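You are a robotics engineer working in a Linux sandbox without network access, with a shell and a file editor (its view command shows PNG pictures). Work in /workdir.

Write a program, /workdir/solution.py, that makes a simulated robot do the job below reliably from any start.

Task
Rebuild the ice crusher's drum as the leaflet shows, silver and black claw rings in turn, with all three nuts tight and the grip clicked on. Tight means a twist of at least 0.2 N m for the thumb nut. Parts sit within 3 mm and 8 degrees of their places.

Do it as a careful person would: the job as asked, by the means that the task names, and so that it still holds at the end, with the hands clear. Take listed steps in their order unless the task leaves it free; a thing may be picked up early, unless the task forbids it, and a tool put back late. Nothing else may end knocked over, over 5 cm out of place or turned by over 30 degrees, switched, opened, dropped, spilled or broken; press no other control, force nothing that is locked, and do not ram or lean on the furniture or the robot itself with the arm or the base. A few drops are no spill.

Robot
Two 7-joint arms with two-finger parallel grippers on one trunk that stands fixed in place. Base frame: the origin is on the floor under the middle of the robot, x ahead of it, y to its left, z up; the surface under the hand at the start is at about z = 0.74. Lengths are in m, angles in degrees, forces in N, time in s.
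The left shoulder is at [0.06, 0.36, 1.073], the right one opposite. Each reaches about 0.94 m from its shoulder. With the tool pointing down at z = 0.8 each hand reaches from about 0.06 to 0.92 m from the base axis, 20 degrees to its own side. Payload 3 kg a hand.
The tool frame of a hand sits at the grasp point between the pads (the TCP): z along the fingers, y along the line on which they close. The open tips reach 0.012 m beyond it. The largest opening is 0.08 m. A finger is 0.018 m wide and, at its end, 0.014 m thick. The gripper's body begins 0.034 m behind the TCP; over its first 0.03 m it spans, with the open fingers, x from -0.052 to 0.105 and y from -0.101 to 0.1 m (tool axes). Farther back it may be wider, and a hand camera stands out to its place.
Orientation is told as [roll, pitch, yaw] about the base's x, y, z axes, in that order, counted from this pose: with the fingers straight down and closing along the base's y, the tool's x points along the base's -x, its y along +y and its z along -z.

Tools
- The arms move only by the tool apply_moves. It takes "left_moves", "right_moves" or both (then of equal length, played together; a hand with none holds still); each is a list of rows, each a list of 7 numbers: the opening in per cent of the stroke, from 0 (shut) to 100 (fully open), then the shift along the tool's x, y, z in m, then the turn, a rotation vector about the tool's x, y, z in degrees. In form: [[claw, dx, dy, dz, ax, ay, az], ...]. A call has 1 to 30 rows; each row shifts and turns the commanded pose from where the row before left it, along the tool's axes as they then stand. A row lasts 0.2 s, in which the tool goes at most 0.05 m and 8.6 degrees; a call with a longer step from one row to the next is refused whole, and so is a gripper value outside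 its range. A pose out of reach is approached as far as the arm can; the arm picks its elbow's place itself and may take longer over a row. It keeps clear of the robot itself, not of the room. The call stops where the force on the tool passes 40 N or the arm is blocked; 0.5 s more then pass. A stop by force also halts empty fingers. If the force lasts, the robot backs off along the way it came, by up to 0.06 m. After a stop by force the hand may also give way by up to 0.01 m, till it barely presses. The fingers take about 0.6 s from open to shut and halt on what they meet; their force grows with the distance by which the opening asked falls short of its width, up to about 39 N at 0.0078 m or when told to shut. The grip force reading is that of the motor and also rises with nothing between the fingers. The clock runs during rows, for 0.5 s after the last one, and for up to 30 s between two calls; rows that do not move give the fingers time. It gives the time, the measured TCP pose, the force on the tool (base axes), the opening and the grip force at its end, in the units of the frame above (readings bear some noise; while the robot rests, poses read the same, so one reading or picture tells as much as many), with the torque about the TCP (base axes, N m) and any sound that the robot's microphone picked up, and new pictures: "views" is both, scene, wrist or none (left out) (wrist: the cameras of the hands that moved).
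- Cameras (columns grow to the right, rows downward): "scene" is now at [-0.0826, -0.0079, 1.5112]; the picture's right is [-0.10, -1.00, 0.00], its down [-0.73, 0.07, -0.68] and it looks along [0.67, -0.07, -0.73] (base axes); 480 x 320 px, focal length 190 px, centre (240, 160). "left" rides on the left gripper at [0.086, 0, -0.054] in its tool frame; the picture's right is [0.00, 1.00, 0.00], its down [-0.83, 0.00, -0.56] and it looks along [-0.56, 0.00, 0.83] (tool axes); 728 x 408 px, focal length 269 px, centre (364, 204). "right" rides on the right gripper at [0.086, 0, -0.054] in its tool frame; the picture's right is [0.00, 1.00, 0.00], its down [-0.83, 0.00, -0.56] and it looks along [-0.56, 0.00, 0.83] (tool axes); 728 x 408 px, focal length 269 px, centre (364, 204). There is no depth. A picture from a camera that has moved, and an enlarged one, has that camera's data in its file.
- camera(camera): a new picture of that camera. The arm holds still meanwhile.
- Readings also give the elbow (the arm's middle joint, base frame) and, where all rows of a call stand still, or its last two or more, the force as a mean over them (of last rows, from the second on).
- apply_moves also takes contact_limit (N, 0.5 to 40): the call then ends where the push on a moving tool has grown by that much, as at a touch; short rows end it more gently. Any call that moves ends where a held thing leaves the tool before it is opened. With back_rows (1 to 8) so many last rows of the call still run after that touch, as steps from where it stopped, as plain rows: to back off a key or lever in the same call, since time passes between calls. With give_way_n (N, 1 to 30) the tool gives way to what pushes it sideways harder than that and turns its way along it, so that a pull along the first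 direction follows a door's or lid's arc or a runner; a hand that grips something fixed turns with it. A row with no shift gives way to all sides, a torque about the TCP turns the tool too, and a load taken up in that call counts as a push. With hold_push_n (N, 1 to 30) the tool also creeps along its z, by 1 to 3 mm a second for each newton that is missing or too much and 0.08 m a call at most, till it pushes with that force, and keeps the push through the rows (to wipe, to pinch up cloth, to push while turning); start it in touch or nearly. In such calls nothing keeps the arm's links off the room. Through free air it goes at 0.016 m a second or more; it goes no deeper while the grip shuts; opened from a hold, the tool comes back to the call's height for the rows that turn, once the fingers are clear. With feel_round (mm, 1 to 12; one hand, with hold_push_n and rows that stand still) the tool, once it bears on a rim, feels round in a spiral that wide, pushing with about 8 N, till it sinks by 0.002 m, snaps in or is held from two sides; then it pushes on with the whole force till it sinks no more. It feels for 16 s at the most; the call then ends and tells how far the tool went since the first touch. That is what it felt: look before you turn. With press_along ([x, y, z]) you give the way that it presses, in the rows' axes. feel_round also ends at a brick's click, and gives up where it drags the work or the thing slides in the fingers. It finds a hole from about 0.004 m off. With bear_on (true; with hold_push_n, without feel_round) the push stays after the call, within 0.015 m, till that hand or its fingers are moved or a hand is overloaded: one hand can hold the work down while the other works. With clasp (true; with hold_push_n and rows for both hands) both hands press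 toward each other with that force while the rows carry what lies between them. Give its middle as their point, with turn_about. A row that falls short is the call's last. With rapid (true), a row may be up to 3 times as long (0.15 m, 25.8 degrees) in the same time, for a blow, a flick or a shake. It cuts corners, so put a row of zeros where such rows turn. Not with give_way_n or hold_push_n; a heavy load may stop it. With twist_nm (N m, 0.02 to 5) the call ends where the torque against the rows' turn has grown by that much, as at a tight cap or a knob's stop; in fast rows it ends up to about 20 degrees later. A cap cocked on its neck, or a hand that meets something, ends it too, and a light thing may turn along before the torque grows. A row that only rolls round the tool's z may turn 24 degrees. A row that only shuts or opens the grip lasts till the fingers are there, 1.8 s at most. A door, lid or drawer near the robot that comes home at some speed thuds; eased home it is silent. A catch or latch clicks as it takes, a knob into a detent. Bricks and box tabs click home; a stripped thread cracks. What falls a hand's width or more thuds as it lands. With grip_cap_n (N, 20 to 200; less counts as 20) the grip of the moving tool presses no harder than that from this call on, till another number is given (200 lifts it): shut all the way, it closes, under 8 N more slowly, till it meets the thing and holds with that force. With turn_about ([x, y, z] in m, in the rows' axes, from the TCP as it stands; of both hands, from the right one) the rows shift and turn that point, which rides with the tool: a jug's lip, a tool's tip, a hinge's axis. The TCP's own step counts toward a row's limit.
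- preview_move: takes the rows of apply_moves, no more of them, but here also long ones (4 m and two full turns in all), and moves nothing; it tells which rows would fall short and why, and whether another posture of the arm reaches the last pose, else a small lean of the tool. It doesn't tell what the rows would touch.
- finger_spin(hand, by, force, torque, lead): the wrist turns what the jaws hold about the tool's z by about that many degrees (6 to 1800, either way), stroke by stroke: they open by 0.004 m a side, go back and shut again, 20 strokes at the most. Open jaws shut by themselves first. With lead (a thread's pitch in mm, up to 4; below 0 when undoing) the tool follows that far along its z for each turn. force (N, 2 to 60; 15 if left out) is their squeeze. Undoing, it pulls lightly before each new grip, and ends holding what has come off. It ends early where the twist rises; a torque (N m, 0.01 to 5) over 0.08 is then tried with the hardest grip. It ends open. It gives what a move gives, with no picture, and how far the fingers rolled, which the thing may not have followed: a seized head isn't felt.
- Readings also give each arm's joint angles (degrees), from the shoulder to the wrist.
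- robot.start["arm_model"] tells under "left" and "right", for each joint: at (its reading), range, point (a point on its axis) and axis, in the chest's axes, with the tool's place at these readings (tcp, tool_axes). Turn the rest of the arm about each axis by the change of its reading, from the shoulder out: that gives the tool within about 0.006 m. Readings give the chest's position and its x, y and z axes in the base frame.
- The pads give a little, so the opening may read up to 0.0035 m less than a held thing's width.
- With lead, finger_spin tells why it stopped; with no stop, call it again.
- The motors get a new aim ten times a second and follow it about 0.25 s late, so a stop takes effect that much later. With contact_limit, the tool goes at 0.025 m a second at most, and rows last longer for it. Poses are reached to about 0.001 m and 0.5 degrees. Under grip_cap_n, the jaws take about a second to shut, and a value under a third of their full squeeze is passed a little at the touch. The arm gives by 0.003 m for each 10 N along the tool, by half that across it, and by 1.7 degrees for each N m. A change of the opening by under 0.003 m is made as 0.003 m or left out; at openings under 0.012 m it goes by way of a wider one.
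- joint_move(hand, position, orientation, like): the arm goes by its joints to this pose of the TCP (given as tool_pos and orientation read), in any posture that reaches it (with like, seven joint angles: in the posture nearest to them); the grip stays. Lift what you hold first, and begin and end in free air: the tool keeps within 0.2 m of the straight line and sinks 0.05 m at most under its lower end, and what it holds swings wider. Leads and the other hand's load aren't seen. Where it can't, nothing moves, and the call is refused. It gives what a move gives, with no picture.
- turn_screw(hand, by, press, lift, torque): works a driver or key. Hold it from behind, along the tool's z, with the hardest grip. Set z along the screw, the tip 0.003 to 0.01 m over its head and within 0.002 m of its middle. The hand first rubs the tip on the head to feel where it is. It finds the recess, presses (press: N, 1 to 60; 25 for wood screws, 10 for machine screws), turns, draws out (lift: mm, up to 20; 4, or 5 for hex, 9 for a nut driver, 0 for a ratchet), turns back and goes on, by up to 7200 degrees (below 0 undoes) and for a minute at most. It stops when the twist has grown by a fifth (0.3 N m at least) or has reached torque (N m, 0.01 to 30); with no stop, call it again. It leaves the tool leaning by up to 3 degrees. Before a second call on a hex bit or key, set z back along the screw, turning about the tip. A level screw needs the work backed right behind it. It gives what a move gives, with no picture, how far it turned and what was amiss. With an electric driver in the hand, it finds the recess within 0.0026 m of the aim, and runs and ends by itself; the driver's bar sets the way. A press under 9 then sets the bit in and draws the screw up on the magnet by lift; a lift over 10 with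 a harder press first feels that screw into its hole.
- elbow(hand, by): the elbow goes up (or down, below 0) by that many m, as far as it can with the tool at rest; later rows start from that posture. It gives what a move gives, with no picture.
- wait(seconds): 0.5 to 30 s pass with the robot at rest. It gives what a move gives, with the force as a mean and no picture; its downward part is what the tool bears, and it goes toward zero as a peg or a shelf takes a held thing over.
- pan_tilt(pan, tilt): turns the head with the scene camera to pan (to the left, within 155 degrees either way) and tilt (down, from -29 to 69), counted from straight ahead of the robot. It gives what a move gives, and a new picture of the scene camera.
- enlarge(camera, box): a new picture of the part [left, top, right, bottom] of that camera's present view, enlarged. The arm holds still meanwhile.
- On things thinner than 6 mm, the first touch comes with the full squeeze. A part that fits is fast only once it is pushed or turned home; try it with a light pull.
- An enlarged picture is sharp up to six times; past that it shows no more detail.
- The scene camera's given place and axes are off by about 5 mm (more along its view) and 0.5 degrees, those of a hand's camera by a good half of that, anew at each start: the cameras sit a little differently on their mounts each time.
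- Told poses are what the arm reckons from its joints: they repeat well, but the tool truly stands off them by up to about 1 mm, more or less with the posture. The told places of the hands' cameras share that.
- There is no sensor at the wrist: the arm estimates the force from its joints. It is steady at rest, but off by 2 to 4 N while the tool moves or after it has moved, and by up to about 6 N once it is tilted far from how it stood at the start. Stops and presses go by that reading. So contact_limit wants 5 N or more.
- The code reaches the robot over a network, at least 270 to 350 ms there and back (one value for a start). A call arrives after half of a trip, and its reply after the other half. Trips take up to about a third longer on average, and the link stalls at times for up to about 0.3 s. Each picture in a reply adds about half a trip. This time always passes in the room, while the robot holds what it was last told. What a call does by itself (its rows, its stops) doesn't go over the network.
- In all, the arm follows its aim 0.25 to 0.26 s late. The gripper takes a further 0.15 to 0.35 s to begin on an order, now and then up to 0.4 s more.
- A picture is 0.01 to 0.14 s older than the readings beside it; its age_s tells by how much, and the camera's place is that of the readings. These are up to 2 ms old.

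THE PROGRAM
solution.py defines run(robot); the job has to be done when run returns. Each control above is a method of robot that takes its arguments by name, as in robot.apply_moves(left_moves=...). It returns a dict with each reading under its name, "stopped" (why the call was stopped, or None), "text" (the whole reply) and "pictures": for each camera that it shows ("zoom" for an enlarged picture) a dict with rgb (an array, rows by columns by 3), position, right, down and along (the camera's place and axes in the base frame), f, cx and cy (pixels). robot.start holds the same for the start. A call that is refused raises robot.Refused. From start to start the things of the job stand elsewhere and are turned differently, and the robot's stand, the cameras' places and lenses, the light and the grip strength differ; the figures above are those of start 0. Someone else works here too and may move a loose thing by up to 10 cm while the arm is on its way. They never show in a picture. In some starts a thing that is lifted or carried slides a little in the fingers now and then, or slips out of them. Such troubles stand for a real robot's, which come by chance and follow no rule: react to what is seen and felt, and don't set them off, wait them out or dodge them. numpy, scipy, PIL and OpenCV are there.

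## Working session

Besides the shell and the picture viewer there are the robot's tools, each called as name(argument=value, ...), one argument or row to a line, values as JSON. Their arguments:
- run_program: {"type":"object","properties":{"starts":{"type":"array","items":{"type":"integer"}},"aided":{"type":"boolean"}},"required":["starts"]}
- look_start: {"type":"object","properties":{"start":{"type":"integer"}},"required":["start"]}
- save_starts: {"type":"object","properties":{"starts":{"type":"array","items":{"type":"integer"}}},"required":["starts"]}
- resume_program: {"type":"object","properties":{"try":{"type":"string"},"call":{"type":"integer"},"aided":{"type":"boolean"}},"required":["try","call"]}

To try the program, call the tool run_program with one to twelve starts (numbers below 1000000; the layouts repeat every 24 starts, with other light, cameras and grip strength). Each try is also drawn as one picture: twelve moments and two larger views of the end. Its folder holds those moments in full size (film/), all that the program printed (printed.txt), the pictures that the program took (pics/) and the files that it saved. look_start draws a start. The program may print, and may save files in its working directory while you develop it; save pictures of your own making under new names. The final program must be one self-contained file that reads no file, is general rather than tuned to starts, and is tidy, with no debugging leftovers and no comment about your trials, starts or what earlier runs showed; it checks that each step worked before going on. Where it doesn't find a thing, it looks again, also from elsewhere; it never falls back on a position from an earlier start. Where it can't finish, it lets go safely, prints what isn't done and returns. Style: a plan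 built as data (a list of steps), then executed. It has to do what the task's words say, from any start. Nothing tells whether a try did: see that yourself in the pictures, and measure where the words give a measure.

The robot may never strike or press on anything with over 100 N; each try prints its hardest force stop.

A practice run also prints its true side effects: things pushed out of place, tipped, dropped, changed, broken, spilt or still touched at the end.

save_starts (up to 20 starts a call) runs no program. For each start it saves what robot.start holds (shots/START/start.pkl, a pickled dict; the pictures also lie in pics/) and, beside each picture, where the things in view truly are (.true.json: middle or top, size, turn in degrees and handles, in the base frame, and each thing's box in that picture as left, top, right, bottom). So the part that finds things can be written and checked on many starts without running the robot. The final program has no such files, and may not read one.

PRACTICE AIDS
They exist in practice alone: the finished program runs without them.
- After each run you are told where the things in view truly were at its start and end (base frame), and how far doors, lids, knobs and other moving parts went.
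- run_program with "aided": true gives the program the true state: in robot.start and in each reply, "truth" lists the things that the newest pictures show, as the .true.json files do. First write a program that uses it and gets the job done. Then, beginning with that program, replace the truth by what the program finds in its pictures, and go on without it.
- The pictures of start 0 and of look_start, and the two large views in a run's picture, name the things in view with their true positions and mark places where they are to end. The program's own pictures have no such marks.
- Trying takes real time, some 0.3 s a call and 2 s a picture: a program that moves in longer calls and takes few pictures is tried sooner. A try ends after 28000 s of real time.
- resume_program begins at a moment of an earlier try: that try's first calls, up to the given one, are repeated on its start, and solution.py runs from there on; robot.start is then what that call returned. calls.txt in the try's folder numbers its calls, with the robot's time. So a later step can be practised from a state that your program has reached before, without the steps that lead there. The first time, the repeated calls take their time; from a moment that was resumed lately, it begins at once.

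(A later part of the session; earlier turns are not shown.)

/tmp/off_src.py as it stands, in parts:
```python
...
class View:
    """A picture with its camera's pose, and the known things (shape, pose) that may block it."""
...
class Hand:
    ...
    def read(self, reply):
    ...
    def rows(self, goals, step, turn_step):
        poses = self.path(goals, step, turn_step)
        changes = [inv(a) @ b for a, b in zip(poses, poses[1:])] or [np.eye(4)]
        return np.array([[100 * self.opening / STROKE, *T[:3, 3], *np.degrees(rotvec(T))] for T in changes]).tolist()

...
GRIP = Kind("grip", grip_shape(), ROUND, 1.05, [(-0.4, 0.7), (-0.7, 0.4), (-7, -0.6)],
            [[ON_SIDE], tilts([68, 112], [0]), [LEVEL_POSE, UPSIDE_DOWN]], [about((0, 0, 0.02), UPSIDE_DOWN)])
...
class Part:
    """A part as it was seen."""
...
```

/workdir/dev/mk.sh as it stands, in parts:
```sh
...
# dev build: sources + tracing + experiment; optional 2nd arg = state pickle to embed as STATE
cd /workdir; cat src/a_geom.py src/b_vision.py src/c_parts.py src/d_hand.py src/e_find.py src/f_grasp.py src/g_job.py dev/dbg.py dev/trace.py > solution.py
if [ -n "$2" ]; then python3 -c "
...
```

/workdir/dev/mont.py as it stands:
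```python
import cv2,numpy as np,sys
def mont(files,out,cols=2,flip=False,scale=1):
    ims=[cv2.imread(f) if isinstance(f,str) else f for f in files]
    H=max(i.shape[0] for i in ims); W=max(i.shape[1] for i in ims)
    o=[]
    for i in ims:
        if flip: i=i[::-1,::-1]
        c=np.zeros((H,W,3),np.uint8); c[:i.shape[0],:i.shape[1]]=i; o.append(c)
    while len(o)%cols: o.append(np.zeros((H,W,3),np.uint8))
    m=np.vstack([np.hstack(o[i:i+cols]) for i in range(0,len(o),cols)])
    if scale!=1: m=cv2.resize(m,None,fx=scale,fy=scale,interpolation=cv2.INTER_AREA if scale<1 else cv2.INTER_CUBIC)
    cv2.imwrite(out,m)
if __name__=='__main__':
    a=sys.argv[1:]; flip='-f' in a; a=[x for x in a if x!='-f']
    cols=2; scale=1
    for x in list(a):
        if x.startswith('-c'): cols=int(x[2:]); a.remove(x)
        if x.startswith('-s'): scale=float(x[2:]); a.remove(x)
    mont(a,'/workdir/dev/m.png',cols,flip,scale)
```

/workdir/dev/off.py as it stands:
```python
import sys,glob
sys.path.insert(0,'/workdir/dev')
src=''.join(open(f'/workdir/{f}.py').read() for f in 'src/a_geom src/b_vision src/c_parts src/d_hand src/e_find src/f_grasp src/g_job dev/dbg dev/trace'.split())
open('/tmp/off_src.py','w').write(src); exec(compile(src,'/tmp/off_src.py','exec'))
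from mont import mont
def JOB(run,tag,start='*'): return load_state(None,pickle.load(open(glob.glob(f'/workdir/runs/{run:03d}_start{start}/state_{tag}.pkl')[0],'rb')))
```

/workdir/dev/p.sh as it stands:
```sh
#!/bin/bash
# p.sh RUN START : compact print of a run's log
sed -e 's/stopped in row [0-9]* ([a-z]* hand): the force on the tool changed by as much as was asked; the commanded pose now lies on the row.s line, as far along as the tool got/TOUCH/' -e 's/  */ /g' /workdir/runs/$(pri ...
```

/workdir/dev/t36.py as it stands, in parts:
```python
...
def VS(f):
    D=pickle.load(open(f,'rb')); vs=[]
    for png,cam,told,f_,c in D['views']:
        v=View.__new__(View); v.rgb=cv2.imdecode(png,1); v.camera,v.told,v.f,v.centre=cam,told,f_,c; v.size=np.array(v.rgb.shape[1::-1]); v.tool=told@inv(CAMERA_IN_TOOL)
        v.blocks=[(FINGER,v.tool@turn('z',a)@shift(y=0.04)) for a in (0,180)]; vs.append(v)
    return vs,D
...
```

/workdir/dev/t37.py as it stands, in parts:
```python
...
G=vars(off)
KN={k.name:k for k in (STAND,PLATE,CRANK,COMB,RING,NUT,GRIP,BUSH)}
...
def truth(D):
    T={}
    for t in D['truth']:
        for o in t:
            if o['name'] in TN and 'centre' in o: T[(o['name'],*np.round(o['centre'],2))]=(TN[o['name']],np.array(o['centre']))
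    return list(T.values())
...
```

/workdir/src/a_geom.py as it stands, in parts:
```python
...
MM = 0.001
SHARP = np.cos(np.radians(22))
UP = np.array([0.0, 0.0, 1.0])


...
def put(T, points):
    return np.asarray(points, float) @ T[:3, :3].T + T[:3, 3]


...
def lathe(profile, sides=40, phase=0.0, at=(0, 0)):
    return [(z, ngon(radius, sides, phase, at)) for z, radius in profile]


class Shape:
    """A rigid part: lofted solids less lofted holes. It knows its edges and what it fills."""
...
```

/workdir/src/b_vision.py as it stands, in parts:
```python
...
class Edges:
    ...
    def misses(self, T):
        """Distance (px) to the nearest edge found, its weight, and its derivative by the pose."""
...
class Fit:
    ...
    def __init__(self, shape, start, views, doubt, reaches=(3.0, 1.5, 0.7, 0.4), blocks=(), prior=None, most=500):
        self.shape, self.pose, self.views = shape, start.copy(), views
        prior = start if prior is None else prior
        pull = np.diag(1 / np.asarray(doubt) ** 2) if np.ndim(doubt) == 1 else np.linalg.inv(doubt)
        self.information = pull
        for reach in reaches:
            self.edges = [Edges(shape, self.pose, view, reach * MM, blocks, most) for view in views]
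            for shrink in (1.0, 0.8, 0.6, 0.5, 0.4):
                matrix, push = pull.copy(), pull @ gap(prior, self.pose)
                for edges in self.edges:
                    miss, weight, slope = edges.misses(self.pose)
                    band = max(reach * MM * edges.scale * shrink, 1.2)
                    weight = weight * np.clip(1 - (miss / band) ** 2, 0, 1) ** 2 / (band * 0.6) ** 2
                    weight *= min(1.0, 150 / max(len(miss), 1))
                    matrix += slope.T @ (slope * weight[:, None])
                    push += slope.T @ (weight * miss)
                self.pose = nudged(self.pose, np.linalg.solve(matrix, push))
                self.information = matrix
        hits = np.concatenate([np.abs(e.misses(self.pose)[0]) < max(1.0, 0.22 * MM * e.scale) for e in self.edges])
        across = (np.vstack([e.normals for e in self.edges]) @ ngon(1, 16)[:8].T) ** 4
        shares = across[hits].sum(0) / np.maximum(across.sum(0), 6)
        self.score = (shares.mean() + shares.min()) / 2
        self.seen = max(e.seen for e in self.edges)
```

```bash
cd /workdir; for s in 0 1 3 9 10 11; do echo "== $s"; dev/p.sh 29 $s 170 | grep -E "^[a-z].*: |NEW|scrutiny|shove|NO CHOICE|thud|crack|elbow|leant|Traceback|holds base|renested|set down|survey" | grep -v "^mount"; done; cat /tmp/reg1.txt | grep -v doubt | cut -c1-160 | grep -E "MISSED|\?\?|Error" 
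```

```text
== 0
 scrutiny ring [693. 296. 758.] tilt 0 merit -0.02 -> [693. 296. 759.] tilt 1 score 0.36 NO
 scrutiny ring [692. 295. 758.] tilt 0 merit -0.04 -> [691. 295. 757.] tilt 0 score 0.54 ok
survey 223s [707.81 -36.13 766.13 -0.01 -0.12 -90. ] 19 of 19 dark [-2.5 -2.1 -1.9 -1.6 -0.8 -0.5]
 ! r 318s [684.5 -84.1 871.4] F [3.9 0.8 2.9] w 22.3 heard: thud
black ring 4: the ring has left the fingers
 scrutiny grip [624. 65. 763.] tilt 68 merit -0.02 -> [626. 65. 762.] tilt 90 score 0.46 ok
survey 554s [707.57 -36.41 766.02 0. 0. -90.02] 13 of 13 dark [-2.6 -2.1 -1.6] 
 NEW ring [-204. -178. -7.] tilt 0 m0.15
comb 4: the comb has left the fingers
 scrutiny grip [625. 65. 763.] tilt 68 merit -0.01 -> [626. 65. 762.] tilt 91 score 0.42 NO
 scrutiny grip [ 725. -409. 760.] tilt 81 merit -0.20 -> [ 726. -410. 756.] tilt 90 score 0.29 NO
 scrutiny grip [ 535. -353. 768.] tilt 78 merit -0.85 -> [ 535. -352. 763.] tilt 79 score 0.17 NO
 scrutiny grip [736. -29. 780.] tilt 112 merit -0.95 -> [732. -30. 779.] tilt 47 score 0.18 NO
 scrutiny grip [ 869. -130. 754.] tilt 180 merit -0.97 -> [ 877. -128. 749.] tilt 24 score 0.28 NO
survey 834s [707.76 -36.02 766.25 0. 0. -89.72] 12 of 12 dark [-2.5 -1.7] 
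 NEW comb [ 308. -229. -19.] tilt 180 m0.03
black ring 6: the ring has left the fingers
 scrutiny grip [624. 66. 764.] tilt 69 merit -0.02 -> [625. 65. 762.] tilt 90 score 0.47 ok
survey 1085s [707.57 -36.5 765.91 0. 0. -90.07] 9 of 9 dark [-2.4] 
 NEW ring [-332. -14. -7.] tilt 0 m0.01
black ring 6: the ring is not where it was seen
survey 1166s [707.57 -36.5 765.91 0. 0. -90.07] 9 of 9 dark [-2.2] 
 NEW ring [-292. -87. -7.] tilt 0 m0.09
bush: joint_move was refused: it found no way there; nothing moved
1421s set down bush [546.27 101.05 761. 0. 0. 0. ] tool [546. 102.2 831.9 -0.2 -0.1 -30. ]
survey 1462s [707.39 -36.48 765.91 0. 0. -90.05] 6 of 6 dark []
== 1
 scrutiny comb [ 593. -322. 759.] tilt 20 merit -0.14 -> [ 593. -322. 760.] tilt 21 score 0.93 ok
 scrutiny nut [ 553. -147. 754.] tilt 90 merit -0.18 -> [ 553. -146. 753.] tilt 90 score 0.73 ok
survey 107s [756.76 16.06 766.15 0.15 0.02 -89.87] 19 of 19 dark [-2.5 -1.9 -1.9 -0.7 -0.5 -0.4]
107s grip: NO CHOICE
155s holds base [756.71 14.62 784.99 -0.29 -0.14 -89.94] [ -0.8 0. -12.5]
168s set down base [ 461.73 249.27 754. 0. 0. -119.74] tool [459.4 250.1 935.1 -0.1 -0.2 -30. ]
207s set down grip [632.51 -43.08 763. 90. 0. -28.95] tool [ 613.1 -76.3 821.8 0.2 29.9 -119.9]
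224s holds base [ 459.63 250.01 772.84 -0.38 0.07 -119.72] [ -1.9 -1.9 -12.5]
239s renested [757.74 14.12 766.69 0. 0. -89.94]
silver ring 1: the ring has left the fingers
survey 301s [756.1 15.31 766.38 0.18 0.19 -90.14] 19 of 19 dark [-2.4 -1.9 -1.9 -0.7 -0.5 -0.5] 
 NEW ringS [-289. -141. -8.] tilt 0 m0.33
 ! r 402s [733.3 -31.4 870.8] F [ 1. -2.2 -0.8] w 22.3 heard: thud
comb 2: the comb is not where it was seen
survey 494s [756.8 14.56 766.6 0. 0. -90.02] 16 of 16 dark [-2.4 -2. -0.7 -0.5] 
 NEW comb [270. 34. -8.] tilt 0 m0.23
comb 4: the comb has left the fingers
survey 722s [756.54 14.77 766.27 0. 0. -90.34] 12 of 12 dark [-2.5 -0.7] 
 NEW comb [ 187. -274. -19.] tilt 0 m0.25
 ! elbow r 864s 0.484 [ 28.8 -42.6 -37.8 156.5 -27.9 62.2 13. ] False
931s set down comb [ 653.24 -227.72 752. -0. -0. -33.03] tool [ 684.1 -176.2 834. 0.2 29.9 60.2]
1577s set down nut [ 629.13 -148.37 752. -0. -0. -0. ] tool [ 664.1 -169.2 814.2 0.1 44.9 -29.9]
grip: the hand was stopped on its way: it fell short
== 3
 scrutiny comb [ 512. -328. 747.] tilt 0 merit -0.05 -> [ 512. -326. 749.] tilt 13 score 0.65 ok
survey 100s [708.91 15.36 766.19 -0.12 0.08 -90.03] 19 of 19 dark [-2.6 -2.4 -2.1 -0.7 -0.6 -0.5]
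100s grip: NO CHOICE
143s holds base [707.37 16.3 786.4 -0.08 0.29 -89.7 ] [ -0.7 0.9 -14.6]
156s set down base [ 423.6 144.33 754. 0. 0. -119.34] tool [423.3 144.2 935.2 -0.1 0. -29.7]
186s set down grip [ 596.41 -168.31 763. 90. 0. 119.53] tool [ 599.7 -166.4 828. 0. -14.9 29.9]
203s holds base [ 424.15 146.47 772.87 -0.33 0.47 -119.34] [ -0.3 -0.3 -15.4]
217s renested [708.08 14.67 765.7 0. 0. -89.8 ]
 ! r 277s [689.5 -32.4 871.3] F [-0.5 0.5 -0.7] w 21.4 heard: thud
 ! elbow l 537s 0.479 [ 27.7 -41.7 -36.9 156.4 -26.9 61.8 11.5] False
comb 6: the hand was stopped on its way: stopped in row 3 (right hand): the held thing left the tool; the commanded pose is now the measured one
survey 694s [710.06 15.46 765.54 0. 0. -89.8 ] 8 of 8 dark [] 
 NEW comb [ 390. -151. -19.] tilt 0 m0.18
== 9
survey 57s [709.6 -84.67 766.22 0.06 0.14 -89.7 ] 19 of 19 dark [-2. -1.9 -1.8 -0.7 -0.6 -0.5]
comb 2: the fingers did not get at the comb
survey 238s [709.78 -84.55 765.53 0. 0. -89.97] 16 of 16 dark [-2. -2. -0.7 -0.6] 
 NEW comb [244. 68. -6.] tilt 0 m0.15
 ! l 536s [692.8 39.3 954.8] F [-0.4 -0.1 0.3] w 0.0 heard: thud stopped in row 8 (left hand): the held thing left the tool; the commanded pose is now the measured one
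black ring 6: the hand was stopped on its way: stopped in row 8 (left hand): the held thing left the tool; the commanded pose is now the measured one
survey 612s [709.97 -82.88 765.32 0. 0. -90.46] 9 of 9 dark [-2.2] 
 NEW ring [-167. -23. -6.] tilt 0 m0.19
comb 6: it does not go on its post
786s set down comb [ 573.21 -305.13 752. 0. 0. -88.81] tool [ 585.9 -304.7 822.1 0. -15.3 -0.1]
survey 855s [711.09 -82.92 765.32 0. 0. -90.07] 8 of 8 dark []
== 10
survey 57s [707.5 64.17 766.64 0.34 0.29 -90.06] 19 of 19 dark [-2.5 -2. -1.8 -0.7 -0.7 -0.5]
grip: the hand was stopped on its way: it fell short
== 11
survey 52s [706.44 66.67 766.52 -0.24 0.26 -89.92] 19 of 19 dark [-2.3 -2.2 -2.1 -0.7 -0.6 -0.5]
black ring 4: the ring has left the fingers
survey 338s [707.08 65.89 765.05 0. 0. -90.03] 13 of 13 dark [-2.4 -2.1 -0.7] 
 NEW ring [-151. -169. -6.] tilt 0 m0.07
 ! r 865s [586.2 -62.8 954.1] F [-3.1 -2.1 0.7] w 0.0 heard: thud stopped in row 5 (right hand): the held thing left the tool; the commanded pose is now the measured one
second rod nut: the hand was stopped on its way: stopped in row 5 (right hand): the held thing left the tool; the commanded pose is now the measured one
survey 927s [706.45 66.28 765.55 0. 0. -89.96] 4 of 4 dark [] 
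 NEW nut [ 130. -125. -8.] tilt 0 m0.08
grip: the hand was stopped on its way: it fell short
    ??  nut [510. -35. 752.] tilt 37 score 0.63 merit 0.00 
028_start2/d199_views.pkl 79s 2 of 3 MISSED ('crank', 473, 206, 756)
028_start2/d213_views.pkl 109s 0 of 1 MISSED ('crank', 450, 246, 750)
028_start2/d229_views.pkl 107s 2 of 3 MISSED ('crank', 363, 299, 750)
028_start2/d245_views.pkl 94s 2 of 3 MISSED ('crank', 319, 329, 750)
028_start2/d253_views.pkl 109s 0 of 1 MISSED ('crank', 319, 329, 750)
    ??  grip [765.  46. 763.] tilt 90 score 0.52 merit 0.01 
028_start5/d034_views.pkl 1s 1 of 1 MISSED ('comb', 700, 45, 804) ('comb', 490, -59, 747) ('bush', 488, -150, 751) ('ring', 508, 395, 756) ('ring', 668, 255, 75
028_start5/d042_views.pkl 1s 1 of 1 MISSED ('comb', 700, 45, 804) ('comb', 490, -59, 747) ('bush', 488, -150, 751) ('ring', 508, 395, 756) ('comb', 677, -247, 7
028_start5/d054_views.pkl 1s 1 of 1 MISSED ('comb', 700, 45, 804) ('comb', 490, -59, 747) ('bush', 488, -150, 751) ('ring', 508, 395, 756) ('ring', 668, 255, 75
028_start5/d066_views.pkl 1s 1 of 1 MISSED ('comb', 700, 45, 804) ('comb', 490, -59, 747) ('bush', 488, -150, 751) ('ring', 508, 395, 756) ('ring', 668, 255, 75
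028_start5/d078_views.pkl 102s 15 of 16 MISSED ('comb', 700, 45, 804)
028_start5/d084_views.pkl 1s 1 of 1 MISSED ('comb', 700, 45, 804) ('comb', 490, -59, 747) ('bush', 488, -150, 751) ('ring', 508, 395, 756) ('ring', 668, 255, 75
028_start5/d096_views.pkl 1s 1 of 1 MISSED ('comb', 700, 45, 804) ('comb', 490, -59, 747) ('bush', 488, -150, 751) ('ring', 508, 395, 756) ('comb', 677, -247, 7
028_start5/d110_views.pkl 1s 1 of 1 MISSED ('comb', 700, 45, 804) ('comb', 490, -59, 747) ('bush', 488, -150, 751) ('ring', 508, 395, 756) ('ring', 668, 255, 75
028_start6/d040_views.pkl 1s 1 of 1 MISSED ('comb', 668, -331, 759) ('bush', 553, -210, 763) ('nut', 511, -129, 753) ('top plate', 763, -178, 757) ('nut', 511, 
028_start6/d150_views.pkl 51s 5 of 6 MISSED ('bush', 577, -223, 766)
028_start6/d218_views.pkl 0s 1 of 1 MISSED ('crank', 727, 64, 767)
028_start6/d232_views.pkl 0s 1 of 1 MISSED ('crank', 727, 64, 767) ('nut', 727, -58, 865)
028_start6/d254_views.pkl 0s 1 of 1 MISSED ('crank', 727, 64, 767)
028_start6/d270_views.pkl 0s 1 of 1 MISSED ('crank', 727, 64, 767)
028_start6/d290_views.pkl 0s 1 of 1 MISSED ('crank', 727, 64, 767)
028_start6/d302_views.pkl 0s 1 of 1 MISSED ('crank', 727, 64, 767) ('nut', 727, -58, 865)
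028_start6/d328_views.pkl 0s 1 of 1 MISSED ('crank', 727, 64, 767)
028_start7/d037_views.pkl 92s 15 of 16 MISSED ('comb', 811, -101, 776)
```

View /workdir/runs/029_start9/film.png

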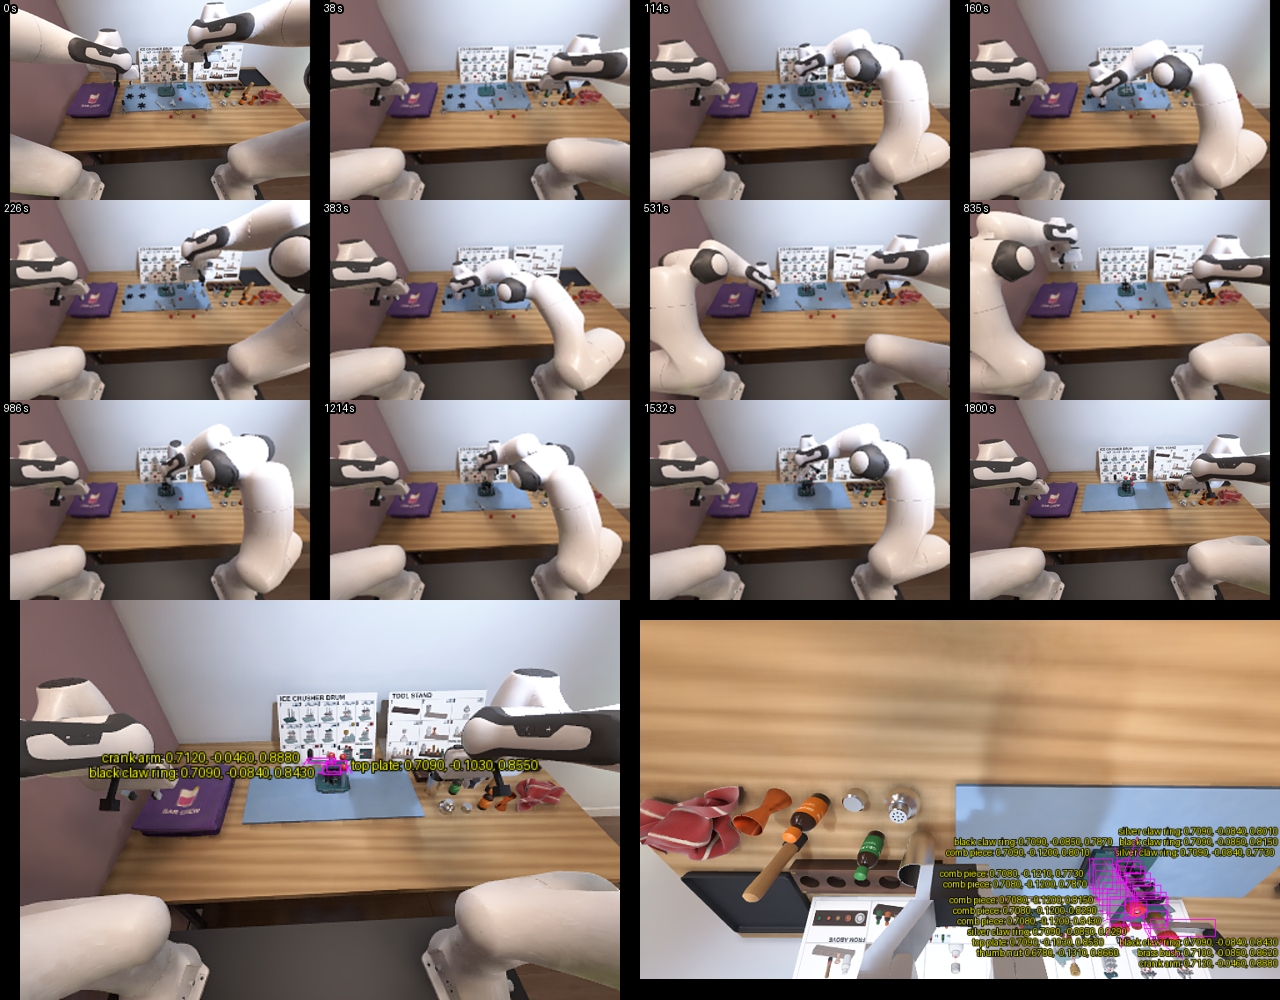

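```bash
cd /workdir; dev/p.sh 29 0 200 | grep -B12 -A3 "joint_move was refused"; dev/p.sh 29 9 200 | grep -B42 "does not go on" | cut -c1-150; ls runs/029_start0/*scrut*; cd dev; python3 -c "
from mont import mont; import cv2,glob
fs=sorted(glob.glob('../runs/029_start0/*scrut*'))[:4]
mont([cv2.imread(f) for f in fs],'m.png',2,scale=1)"
```

```text
1318s top plate: right home at [ 793. -208. 767.] spin -0 [ 0. -0.] in part [47. 30. 14.] lean 0 skew 0 w 18 open 30 crowd 0.5 
 inspect 0.88 [ 762.61 -161.37 752.35 0.14 0.14 -90.03] 
 inhand 0.91 [-0.44 0.2 -0.91 0.13 -0.3 1.25] w 19.8
 base 0.67 [707.44 -36.44 765.89 0.02 0.02 -90.05]
 inhand 0.87 [-0.11 -0.02 -0.06 -0.22 0.94 0.31] w 19.8
 on post at 85.6
 check 0.88 [ 1.02 -0.09 0.47 0.02 0.11 0.05]
1347s bush: right over at [475. -77. 754.] spin 75 [ 0. -0.] in part [-0. 0. -1.] lean 180 skew 0 w 28 open 40 crowd 0.0 
 inspect 0.91 [ 474.31 -78.21 752.75 -179.95 -0.09 -2.74] 
 inhand 0.93 [-1.7 0.1 -0.4 -0.08 0.13 0.61] w 27.3
 inhand 0.95 [-0.03 0.02 0.03 -0.03 0. 0.4 ] w 27.3
 inhand 0.92 [ 1.02 0.22 0.66 0.18 -0.68 -1.66] w 45.3
bush: joint_move was refused: it found no way there; nothing moved
 inhand 0.93 [ 0.62 0.1 -0.4 -0.02 -0.56 0.2 ] w 27.3
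 ! l 1419s [546.3 101.2 772.5] F [-2.5 -0.1 -0.8] w 27.3 TOUCH
1421s set down bush [546.27 101.05 761. 0. 0. 0. ] tool [546. 102.2 831.9 -0.2 -0.1 -30. ]
 NEW ring [-167. -23. -6.] tilt 0 m0.19
612s black ring 6: right home at [688. 84. 771.] spin 78 [ 0. -0.] in part [ 0. 0. 18.] lean 0 skew 0 w 26 open 38 crowd 0.0 
 inspect 0.84 [689.27 84.14 750.46 0.05 -0.11 48.17] shade -2.00
 inhand 0.84 [ 1.04 -0.33 0.75 -0.12 0.17 0.35] w 23.5
 base 0.78 [709.95 -84.11 765.39 -0.17 -0.18 -90.48]
 on post at 85.7
 check 0.74 [-0.81 0.1 -0.9 0.18 0.12 -0.03]
670s comb 6: right home at [ 699. -390. 768.] spin 2 [-1. 15.] in part [ 0. 29. 16.] lean 15 skew 0 w 16 open 28 crowd 0.6 
 inspect 0.93 [ 669.51 -391.21 751.42 0.15 -0.37 -88.1 ] 
 inhand 0.88 [ 1.73 0.06 0.37 -0.08 0.11 -1.52] w 16.3
 base 0.70 [710.04 -83.8 765.05 -0.12 -0.16 -90.54]
 ! r 693s [ 740.8 -131. 884.7] F [-1.3 -0.2 -0.3] w 16.3 TOUCH
 push 10 {} [ 740.8 -131. 884.7] -> [ 740.8 -131. 884.5] [-7.2 -1.8 9.3] 
 ! short r 697s [ 739.8 -131.3 873.2 -0.9 18.1 -2.2] goal [ 740.8 -131. 879.42 -0.9 18.1 -2.3 ] [16.8 57.1 0.6 56.7 4.6 83.6 18.2] 
 inhand 0.85 [-0.22 0.06 -0.27 0.2 5.14 -0.06] w 16.3
 inhand 0.82 [ 0.54 -0.01 0.14 0.92 -5.36 0.59] w 16.3
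 base 0.61 [710.15 -84. 766.22 0.04 -0.12 -90.49]
 ! r 709s [ 742.7 -130.8 885.8] F [-0.1 -0.2 0.3] w 16.3 TOUCH
 push 10 {} [ 742.7 -130.8 885.8] -> [ 743.1 -130.6 885.8] [-4.8 -1.7 10.5] 
 ! short r 713s [ 744.9 -130.9 883.7 0.4 17.3 -1.9] goal [ 743.1 -130.6 879.29 0.4 17.6 -1.9 ] [16.2 56.8 1.2 55.8 4.9 83.7 17.7] 
 push 8 {'twist_nm': 0.4} [ 744.9 -130.9 883.7] -> [ 741.1 -131.3 877.5] [-9.7 -3.4 8.3] 
 ! r 722s [ 741.2 -131.4 875.8] F [-3.1 -1.3 -0.3] w 16.3 TOUCH
 inhand 0.93 [ 0.08 0.07 -1.08 -0.29 6.93 0.07] w 16.3
 inhand 0.86 [-0.04 -0.03 0.08 0.4 -0.04 0.11] w 16.3
 base 0.64 [710.74 -83.87 765.3 0.14 -0.11 -90.18]
 ! r 731s [ 742.5 -130.4 884.5] F [ 0.9 -0.6 -0.9] w 16.3 TOUCH
 push 10 {} [ 742.5 -130.4 884.5] -> [ 742.5 -130.4 884.4] [-3.8 -2. 9.7] 
 ! short r 735s [ 743.8 -130.8 882.2 0.3 10.8 -1. ] goal [ 742.5 -130.4 878.34 0.3 10.9 -1. ] [17.1 49.9 0.8 68.9 3.3 71.4 17.4] 
 push 8 {'twist_nm': 0.4} [ 743.8 -130.8 882.2] -> [ 741.3 -130.9 875.9] [-9.1 -4.7 7.2] 
 ! r 744s [ 741. -130.9 874.3] F [-5.1 -3.6 1.2] w 16.3 TOUCH
 inhand 0.93 [-0.68 0.02 -0.64 -0.65 11.26 -0.43] w 16.3
 inhand 0.85 [-0.05 -0.04 0.04 0.28 -0.08 0.02] w 16.3
 base 0.70 [710.9 -83.43 765.07 -0.03 -0.12 -90.15]
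 ! r 753s [ 742.7 -130.1 884.3] F [-1.3 -0.8 -1. ] w 16.3 TOUCH
 push 10 {} [ 742.7 -130.1 884.3] -> [ 742.8 -130.1 884.3] [-5.4 -2.4 9.2] 
 ! r 757s [ 744. -130.4 882.8] F [-1. -0.5 -0.7] w 16.3 TOUCH
 push 8 {'twist_nm': 0.4} [ 744. -130.4 882.8] -> [ 744.1 -130.6 882.9] [-3.7 -0.6 7.7] 
 ! r 764s [ 744.2 -130.5 882.7] F [-0.4 0.7 -0.8] w 16.3 TOUCH
 ! r 769s [ 740. -131.4 874.2] F [-1.3 0.9 -0.2] w 16.3 the right tool went since the first touch: [-0.0041, -0.0009, -0.0086] stopped in row 8 (right
 push 10 {'feel_round': 2} [ 744.2 -130.5 882.7] -> [ 740. -131.4 874.2] [-1.3 0.9 -0.2] the right tool went since the first touch: [-0.0041, -0.0009,
 ! r 773s [ 739.7 -131.6 872.9] F [-1.2 0.2 -1.5] w 16.3 TOUCH
 inhand 0.87 [-0.76 -0. -0.43 -0.39 9.65 0.02] w 16.3
comb 6: it does not go on its post
runs/029_start0/d005_scrut.jpg
runs/029_start0/d008_scrut.jpg
runs/029_start0/d040_scrut.jpg
runs/029_start0/d049_scrut.jpg
runs/029_start0/d051_scrut.jpg
runs/029_start0/d053_scrut.jpg
runs/029_start0/d055_scrut.jpg
runs/029_start0/d057_scrut.jpg
runs/029_start0/d077_scrut.jpg
```

View /workdir/dev/m.png

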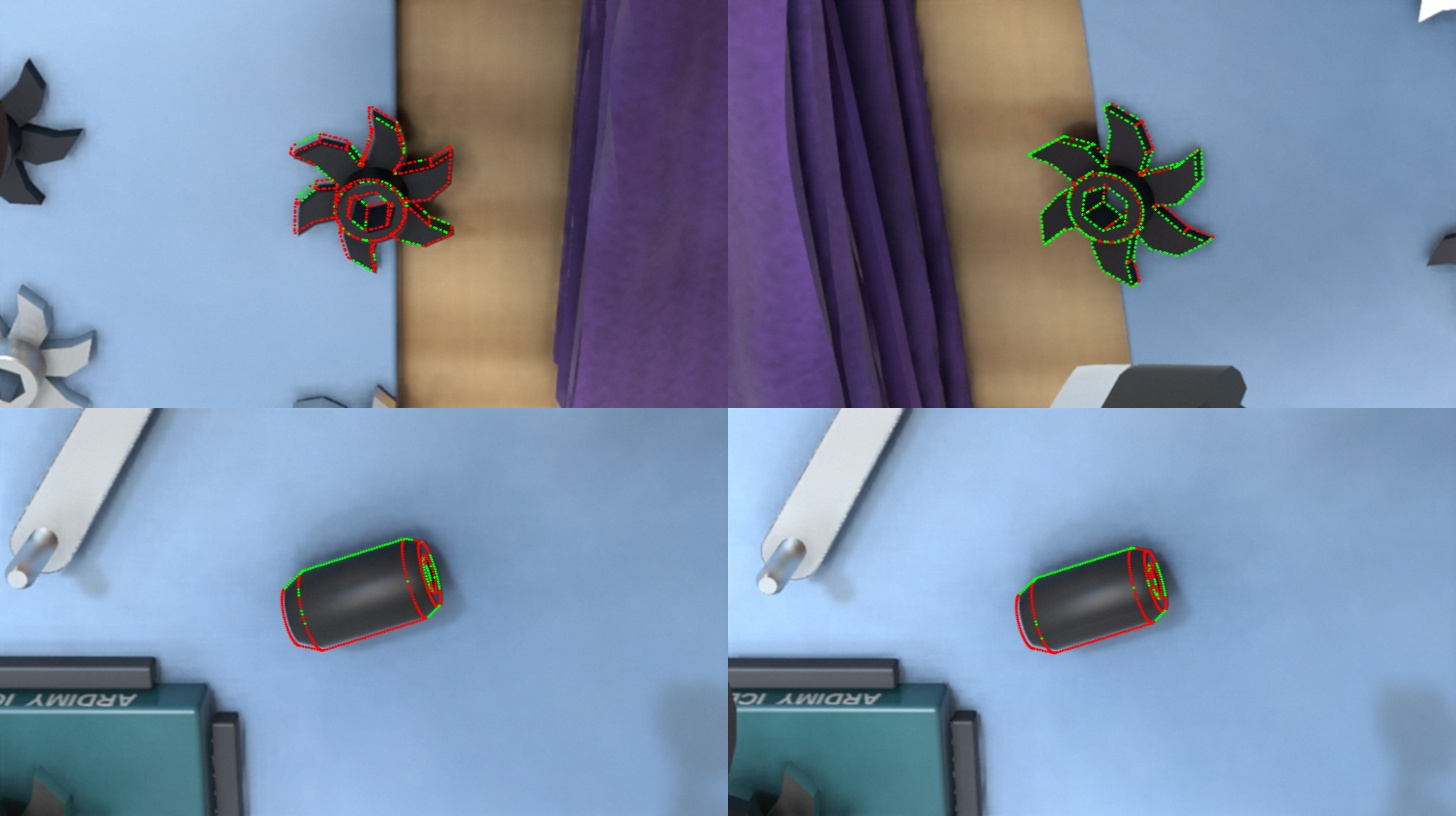

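```bash
cd /workdir; for f in runs/02[5-9]_start*/printed.txt; do grep -A1 "push 10 {}" $f | grep -B1 "! short" | sed 's/  */ /g' | cut -c1-130; done | grep -v "^--" | head -40; cd dev; cat > t51.py <<'E'
# scrutiny ratings, real against false, for several tolerances
from t37 import *
import re
files=sorted(glob.glob('../runs/02[89]_start*/d*_close.pkl')); rows=[]
for f in files:
    D=pickle.load(open(f,'rb')); vs=[]
    for png,cam,told,fo,ce in D['views']:
        v=View(dict(right=cam[:3,0],down=cam[:3,1],along=cam[:3,2],position=cam[:3,3],f=fo,cx=ce[0]+.5,cy=ce[1]+.5,rgb=cv2.imdecode(png,1))); vs.append(v)
    rows.append((f,D,vs))
print(len(rows),Counter(r[1]['kind'] for r in rows))
E
python3 t51.py; sed -n 1,30p t36.py
```

```text
 push 10 {} [682.3 16.1 884.1] -> [682.6 17.7 875.7] [0.2 2.3 7. ] 
 ! short r 216s [682.5 17.6 875.7 -6.2 6.6 -4.7] goal [682.6 17.7 879.69 -6.1 6.6 -4.7 ] [36.4 51.3 -7.6 67.9 5. 70.1 33.5] 
 push 10 {} [686.6 -31.7 887.1] -> [686.7 -31.5 876.6] [-8.9 -3.1 10. ] 
 ! short r 151s [686.8 -31.6 865. 0.3 0.7 0.3] goal [686.7 -31.5 870.57 0.3 0.7 0.3 ] [23.7 42. 4.8 87.6 -3.4 51. 29.1] 
 push 10 {} [ 686.6 -131.2 883.5] -> [ 686.4 -131.4 882.9] [-4.1 -0.8 9.5] 
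 ! short r 338s [ 686.5 -131.5 865.8 0.6 0.5 179.3] goal [ 686.4 -131.4 871.34 0.6 0.6 179.3 ] [ 0.6 37.2 22.1 99.6 -19.2 46.7 -14
 push 10 {} [710.1 -91.1 887. ] -> [710. -91.2 886.7] [-6.5 -0.1 10.2] 
 ! short r 468s [709.7 -91.1 878.1 2.6 -31.1 89.4] goal [710. -91.2 882.59 2.1 -31.3 89.7 ] [ 6.4 39.1 12.9 95.2 32.8 44.7 -97.4] 
 push 10 {} [705.5 67.3 892.5] -> [706. 67.7 878.5] [ 3.2 -4. 3.1] 
 ! short l 637s [706.4 67.9 876.4 -0.2 -0.1 -60.1] goal [706. 67.7 873.63 -0.3 0. -60.2 ] [ 6.4 43.4 22.4 87. -18.7 53.4 -25.6] 
 push 10 {} [ 740.8 -131. 884.7] -> [ 740.8 -131. 884.5] [-7.2 -1.8 9.3] 
 ! short r 697s [ 739.8 -131.3 873.2 -0.9 18.1 -2.2] goal [ 740.8 -131. 879.42 -0.9 18.1 -2.3 ] [16.8 57.1 0.6 56.7 4.6 83.6 18.2]
 push 10 {} [ 742.7 -130.8 885.8] -> [ 743.1 -130.6 885.8] [-4.8 -1.7 10.5] 
 ! short r 713s [ 744.9 -130.9 883.7 0.4 17.3 -1.9] goal [ 743.1 -130.6 879.29 0.4 17.6 -1.9 ] [16.2 56.8 1.2 55.8 4.9 83.7 17.7] 
 push 10 {} [ 742.5 -130.4 884.5] -> [ 742.5 -130.4 884.4] [-3.8 -2. 9.7] 
 ! short r 735s [ 743.8 -130.8 882.2 0.3 10.8 -1. ] goal [ 742.5 -130.4 878.34 0.3 10.9 -1. ] [17.1 49.9 0.8 68.9 3.3 71.4 17.4] 
 push 10 {} [ 689.8 -130.7 884.1] -> [ 689.2 -130.8 857.8] [-4.9 -0.8 1.7] 
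 ! short r 912s [ 690.4 -131.1 859.2 0.2 -0.8 0.1] goal [ 689.89 -130.81 856.75 0.44 0.44 -0.72] [28.6 36.3 -9.7 99.6 8.1 43.9 15.
 push 10 {} [ 739.8 -131.1 882.2] -> [ 739.1 -131.4 881.6] [-5. -3.6 9.1] 
 ! short r 994s [ 739. -131.2 873.9 1. -22.7 -5.8] goal [ 739.1 -131.4 880.66 1. -23. -5.9 ] [ 32.7 37.1 -14.6 104.4 -3.1 18.7 31.
103 Counter({'nut': 39, 'crank': 24, 'comb': 23, 'grip': 9, 'ring': 4, 'bush': 4})
from off import *
def VS(f):
    D=pickle.load(open(f,'rb')); vs=[]
    for png,cam,told,f_,c in D['views']:
        v=View.__new__(View); v.rgb=cv2.imdecode(png,1); v.camera,v.told,v.f,v.centre=cam,told,f_,c; v.size=np.array(v.rgb.shape[1::-1]); v.tool=told@inv(CAMERA_IN_TOOL)
        v.blocks=[(FINGER,v.tool@turn('z',a)@shift(y=0.04)) for a in (0,180)]; vs.append(v)
    return vs,D
if __name__=='__main__':
  ims=[]
  for s in (2,3,6,7):
    vs,D=VS(sorted(glob.glob(f'../runs/027_start{s}/*views.pkl'))[-1]); b=D['state']['base'][:3,3]
    for k in (3,4,12,14):
        v=vs[k]; c=v.project(b+(0,0,0.02)).astype(int); im=cv2.copyMakeBorder(v.rgb[...,::-1],200,200,200,200,0)[c[1]+200-75:c[1]+200+75,c[0]+200-100:c[0]+200+100]
        ims.append(im)
  mont(ims,'m.png',4,scale=2)
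```

```bash
cd /workdir && python3 - <<'E'
import glob
for p in ('src/a_geom.py','src/b_vision.py'):
    s=open(p).read()
    s=s.replace("hits = np.concatenate([np.abs(e.misses(self.pose)[0]) < max(1.0, 0.22 * MM * e.scale) for e in self.edges])",
                "hits = np.concatenate([np.abs(e.misses(self.pose)[0]) < max(1.0, 0.22 * MM * e.scale, BLUR * e.view.f) for e in self.edges])")
    s=s.replace("SHARP = np.cos(np.radians(22))\n","SHARP = np.cos(np.radians(22))\nBLUR = 0.0\n")
    open(p,'w').write(s)
E
cd dev; cat > t51.py <<'E'
# scrutiny ratings, real against false, for several tolerances
from t37 import *
import sys
files=sorted(glob.glob('../runs/02[89]_start*/d*_close.pkl'))[int(sys.argv[1])::2]
old=GRIP.shape
smooth=Shape([lathe([(0, 9), (3.6, 10.8), (4.8, 11), (33, 11), (34.6, 10.7), (40, 8)])], [lathe([(0, 5.3), (1, 4.3), (22, 4.3)])])
G['resting']=lambda *a:True
for f in files:
    vs,D=VS(f); kind=KN[D['kind']]; out=[]
    for sh in [kind.shape]+[smooth]*(kind is GRIP):
      for b in (0,0.0016):
        G['BLUR']=b; del G['_fits'][:]
        G['_scr'](Part(kind,D['pose'],sh),vs,[]); ft=G['_fits'][-len(vs):]; out.append(np.mean([x.score for x in ft])); m=put(ft[0].pose,sh.middle)
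    real=any(k is kind and np.linalg.norm(c-m)<0.008 for k,c in truth(D))
    print(kind.name,'REAL' if real else '-',np.round(out,2),np.round(m*1000),f[8:-10],flush=True)
E
(python3 t51.py 0 > /tmp/a0 & python3 t51.py 1 > /tmp/a1; wait); cat /tmp/a0 /tmp/a1 | sort | awk '{k=$1 $2; if ($2=="REAL" || $1=="grip" || n[k]++<0) print; else rest[NR]=$0} END{}' | cut -c1-90; echo; cat /tmp/a0 /tmp/a1 | grep -v "REAL\|^grip" | sort -k4,4r | sort -t'[' -k2,2r | head -24 | cut -c1-80
```

```text
bush REAL [0.28 0.49] [ 578. -222.  763.] 028_start6/d153
bush REAL [0.86 0.96] [ 482. -146.  753.] 028_start8/d113
bush REAL [0.87 0.92] [ 578. -220.  764.] 028_start6/d156
comb REAL [0.36 0.45] [ 720. -119.  760.] 028_start6/d034
comb REAL [0.4 0.5] [ 719. -120.  764.] 028_start6/d030
comb REAL [0.65 0.71] [ 511. -326.  751.] 029_start3/d004
comb REAL [0.85 0.94] [ 777. -359.  761.] 028_start6/d004
comb REAL [0.88 0.89] [ 813. -101.  775.] 028_start7/d039
comb REAL [0.93 0.94] [ 593. -322.  760.] 029_start1/d004
crank REAL [0.52 0.54] [476. 204. 754.] 028_start2/d203
crank REAL [0.55 0.61] [363. 297. 750.] 028_start2/d240
crank REAL [0.63 0.68] [451. 245. 749.] 028_start2/d219
crank REAL [0.66 0.69] [679. 209. 761.] 028_start2/d143
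crank REAL [0.67 0.68] [637. 239. 761.] 028_start2/d168
crank REAL [0.67 0.69] [645. 233. 762.] 028_start2/d161
crank REAL [0.67 0.7 ] [319. 328. 749.] 028_start2/d250
crank REAL [0.67 0.76] [571. 235. 762.] 028_start2/d184
crank REAL [0.68 0.71] [663. 221. 762.] 028_start2/d151
crank REAL [0.69 0.72] [653. 227. 762.] 028_start2/d156
crank REAL [0.69 0.73] [515. 224. 759.] 028_start2/d190
crank REAL [0.69 0.76] [578. 230. 761.] 028_start2/d179
crank REAL [0.7  0.73] [687. 204. 761.] 028_start2/d138
crank REAL [0.73 0.77] [698. 197. 760.] 028_start2/d133
crank REAL [0.76 0.77] [401. 269. 749.] 028_start2/d225
crank REAL [0.76 0.8 ] [461. 216. 750.] 028_start2/d208
grip - [0.16 0.26 0.23 0.33] [735. -32. 775.] 029_start0/d054
grip - [0.17 0.25 0.18 0.29] [ 534. -352.  764.] 029_start0/d052
grip - [0.28 0.47 0.33 0.51] [ 877. -128.  749.] 029_start0/d056
grip - [0.29 0.45 0.37 0.56] [ 725. -410.  757.] 029_start0/d050
grip - [0.42 0.53 0.54 0.64] [626.  65. 763.] 029_start0/d048
grip - [0.46 0.53 0.56 0.64] [626.  65. 762.] 029_start0/d039
grip - [0.47 0.51 0.53 0.6 ] [624.  64. 762.] 029_start0/d076
grip - [0.5  0.59 0.59 0.74] [758. 168. 762.] 028_start5/d004
grip - [0.54 0.7  0.66 0.86] [765.  45. 762.] 028_start4/d004
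ring REAL [0.36 0.43] [694. 296. 758.] 029_start0/d004
ring REAL [0.51 0.58] [720.   6. 775.] 028_start6/d015
ring REAL [0.54 0.64] [692. 295. 757.] 029_start0/d007
ring REAL [0.64 0.68] [791. 249. 758.] 028_start2/d073

nut - [0.73 0.84] [ 553. -147.  753.] 029_start1/d006
comb - [0.45 0.49] [ 718. -113.  768.] 028_start6/d041
nut - [0.37 0.56] [752.  -5. 784.] 028_start6/d219
nut - [0.35 0.56] [737. -16. 786.] 028_start6/d259
comb - [0.35 0.42] [828.  13. 748.] 028_start5/d107
nut - [0.33 0.47] [846.  24. 756.] 028_start6/d214
nut - [0.33 0.45] [751.  -6. 785.] 028_start6/d238
crank - [0.33 0.39] [855. 187. 752.] 028_start2/d235
crank - [0.33 0.34] [478. 222. 752.] 028_start2/d200
nut - [0.32 0.59] [464. 443. 763.] 028_start6/d221
comb - [0.32 0.45] [ 524. -319.  751.] 028_start6/d038
comb - [0.32 0.37] [634. 298. 756.] 028_start6/d036
comb - [0.32 0.36] [811.   5. 735.] 028_start5/d052
comb - [0.32 0.35] [ 718. -112.  780.] 028_start6/d032
nut - [0.31 0.6 ] [732.   2. 771.] 028_start6/d339
nut - [0.31 0.57] [468. 445. 761.] 028_start6/d337
nut - [0.31 0.51] [467. 438. 761.] 028_start6/d236
nut - [0.3  0.53] [751.  -7. 787.] 028_start6/d335
nut - [0.3  0.47] [846.  23. 760.] 028_start6/d286
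nut - [0.3  0.44] [846.  22. 764.] 028_start6/d326
crank - [0.3  0.42] [775.  58. 763.] 028_start2/d247
nut - [0.29 0.47] [846.  22. 763.] 028_start6/d303
nut - [0.29 0.41] [846.  23. 759.] 028_start6/d271
crank - [0.29 0.35] [ 853. -253.  759.] 028_start2/d216
```

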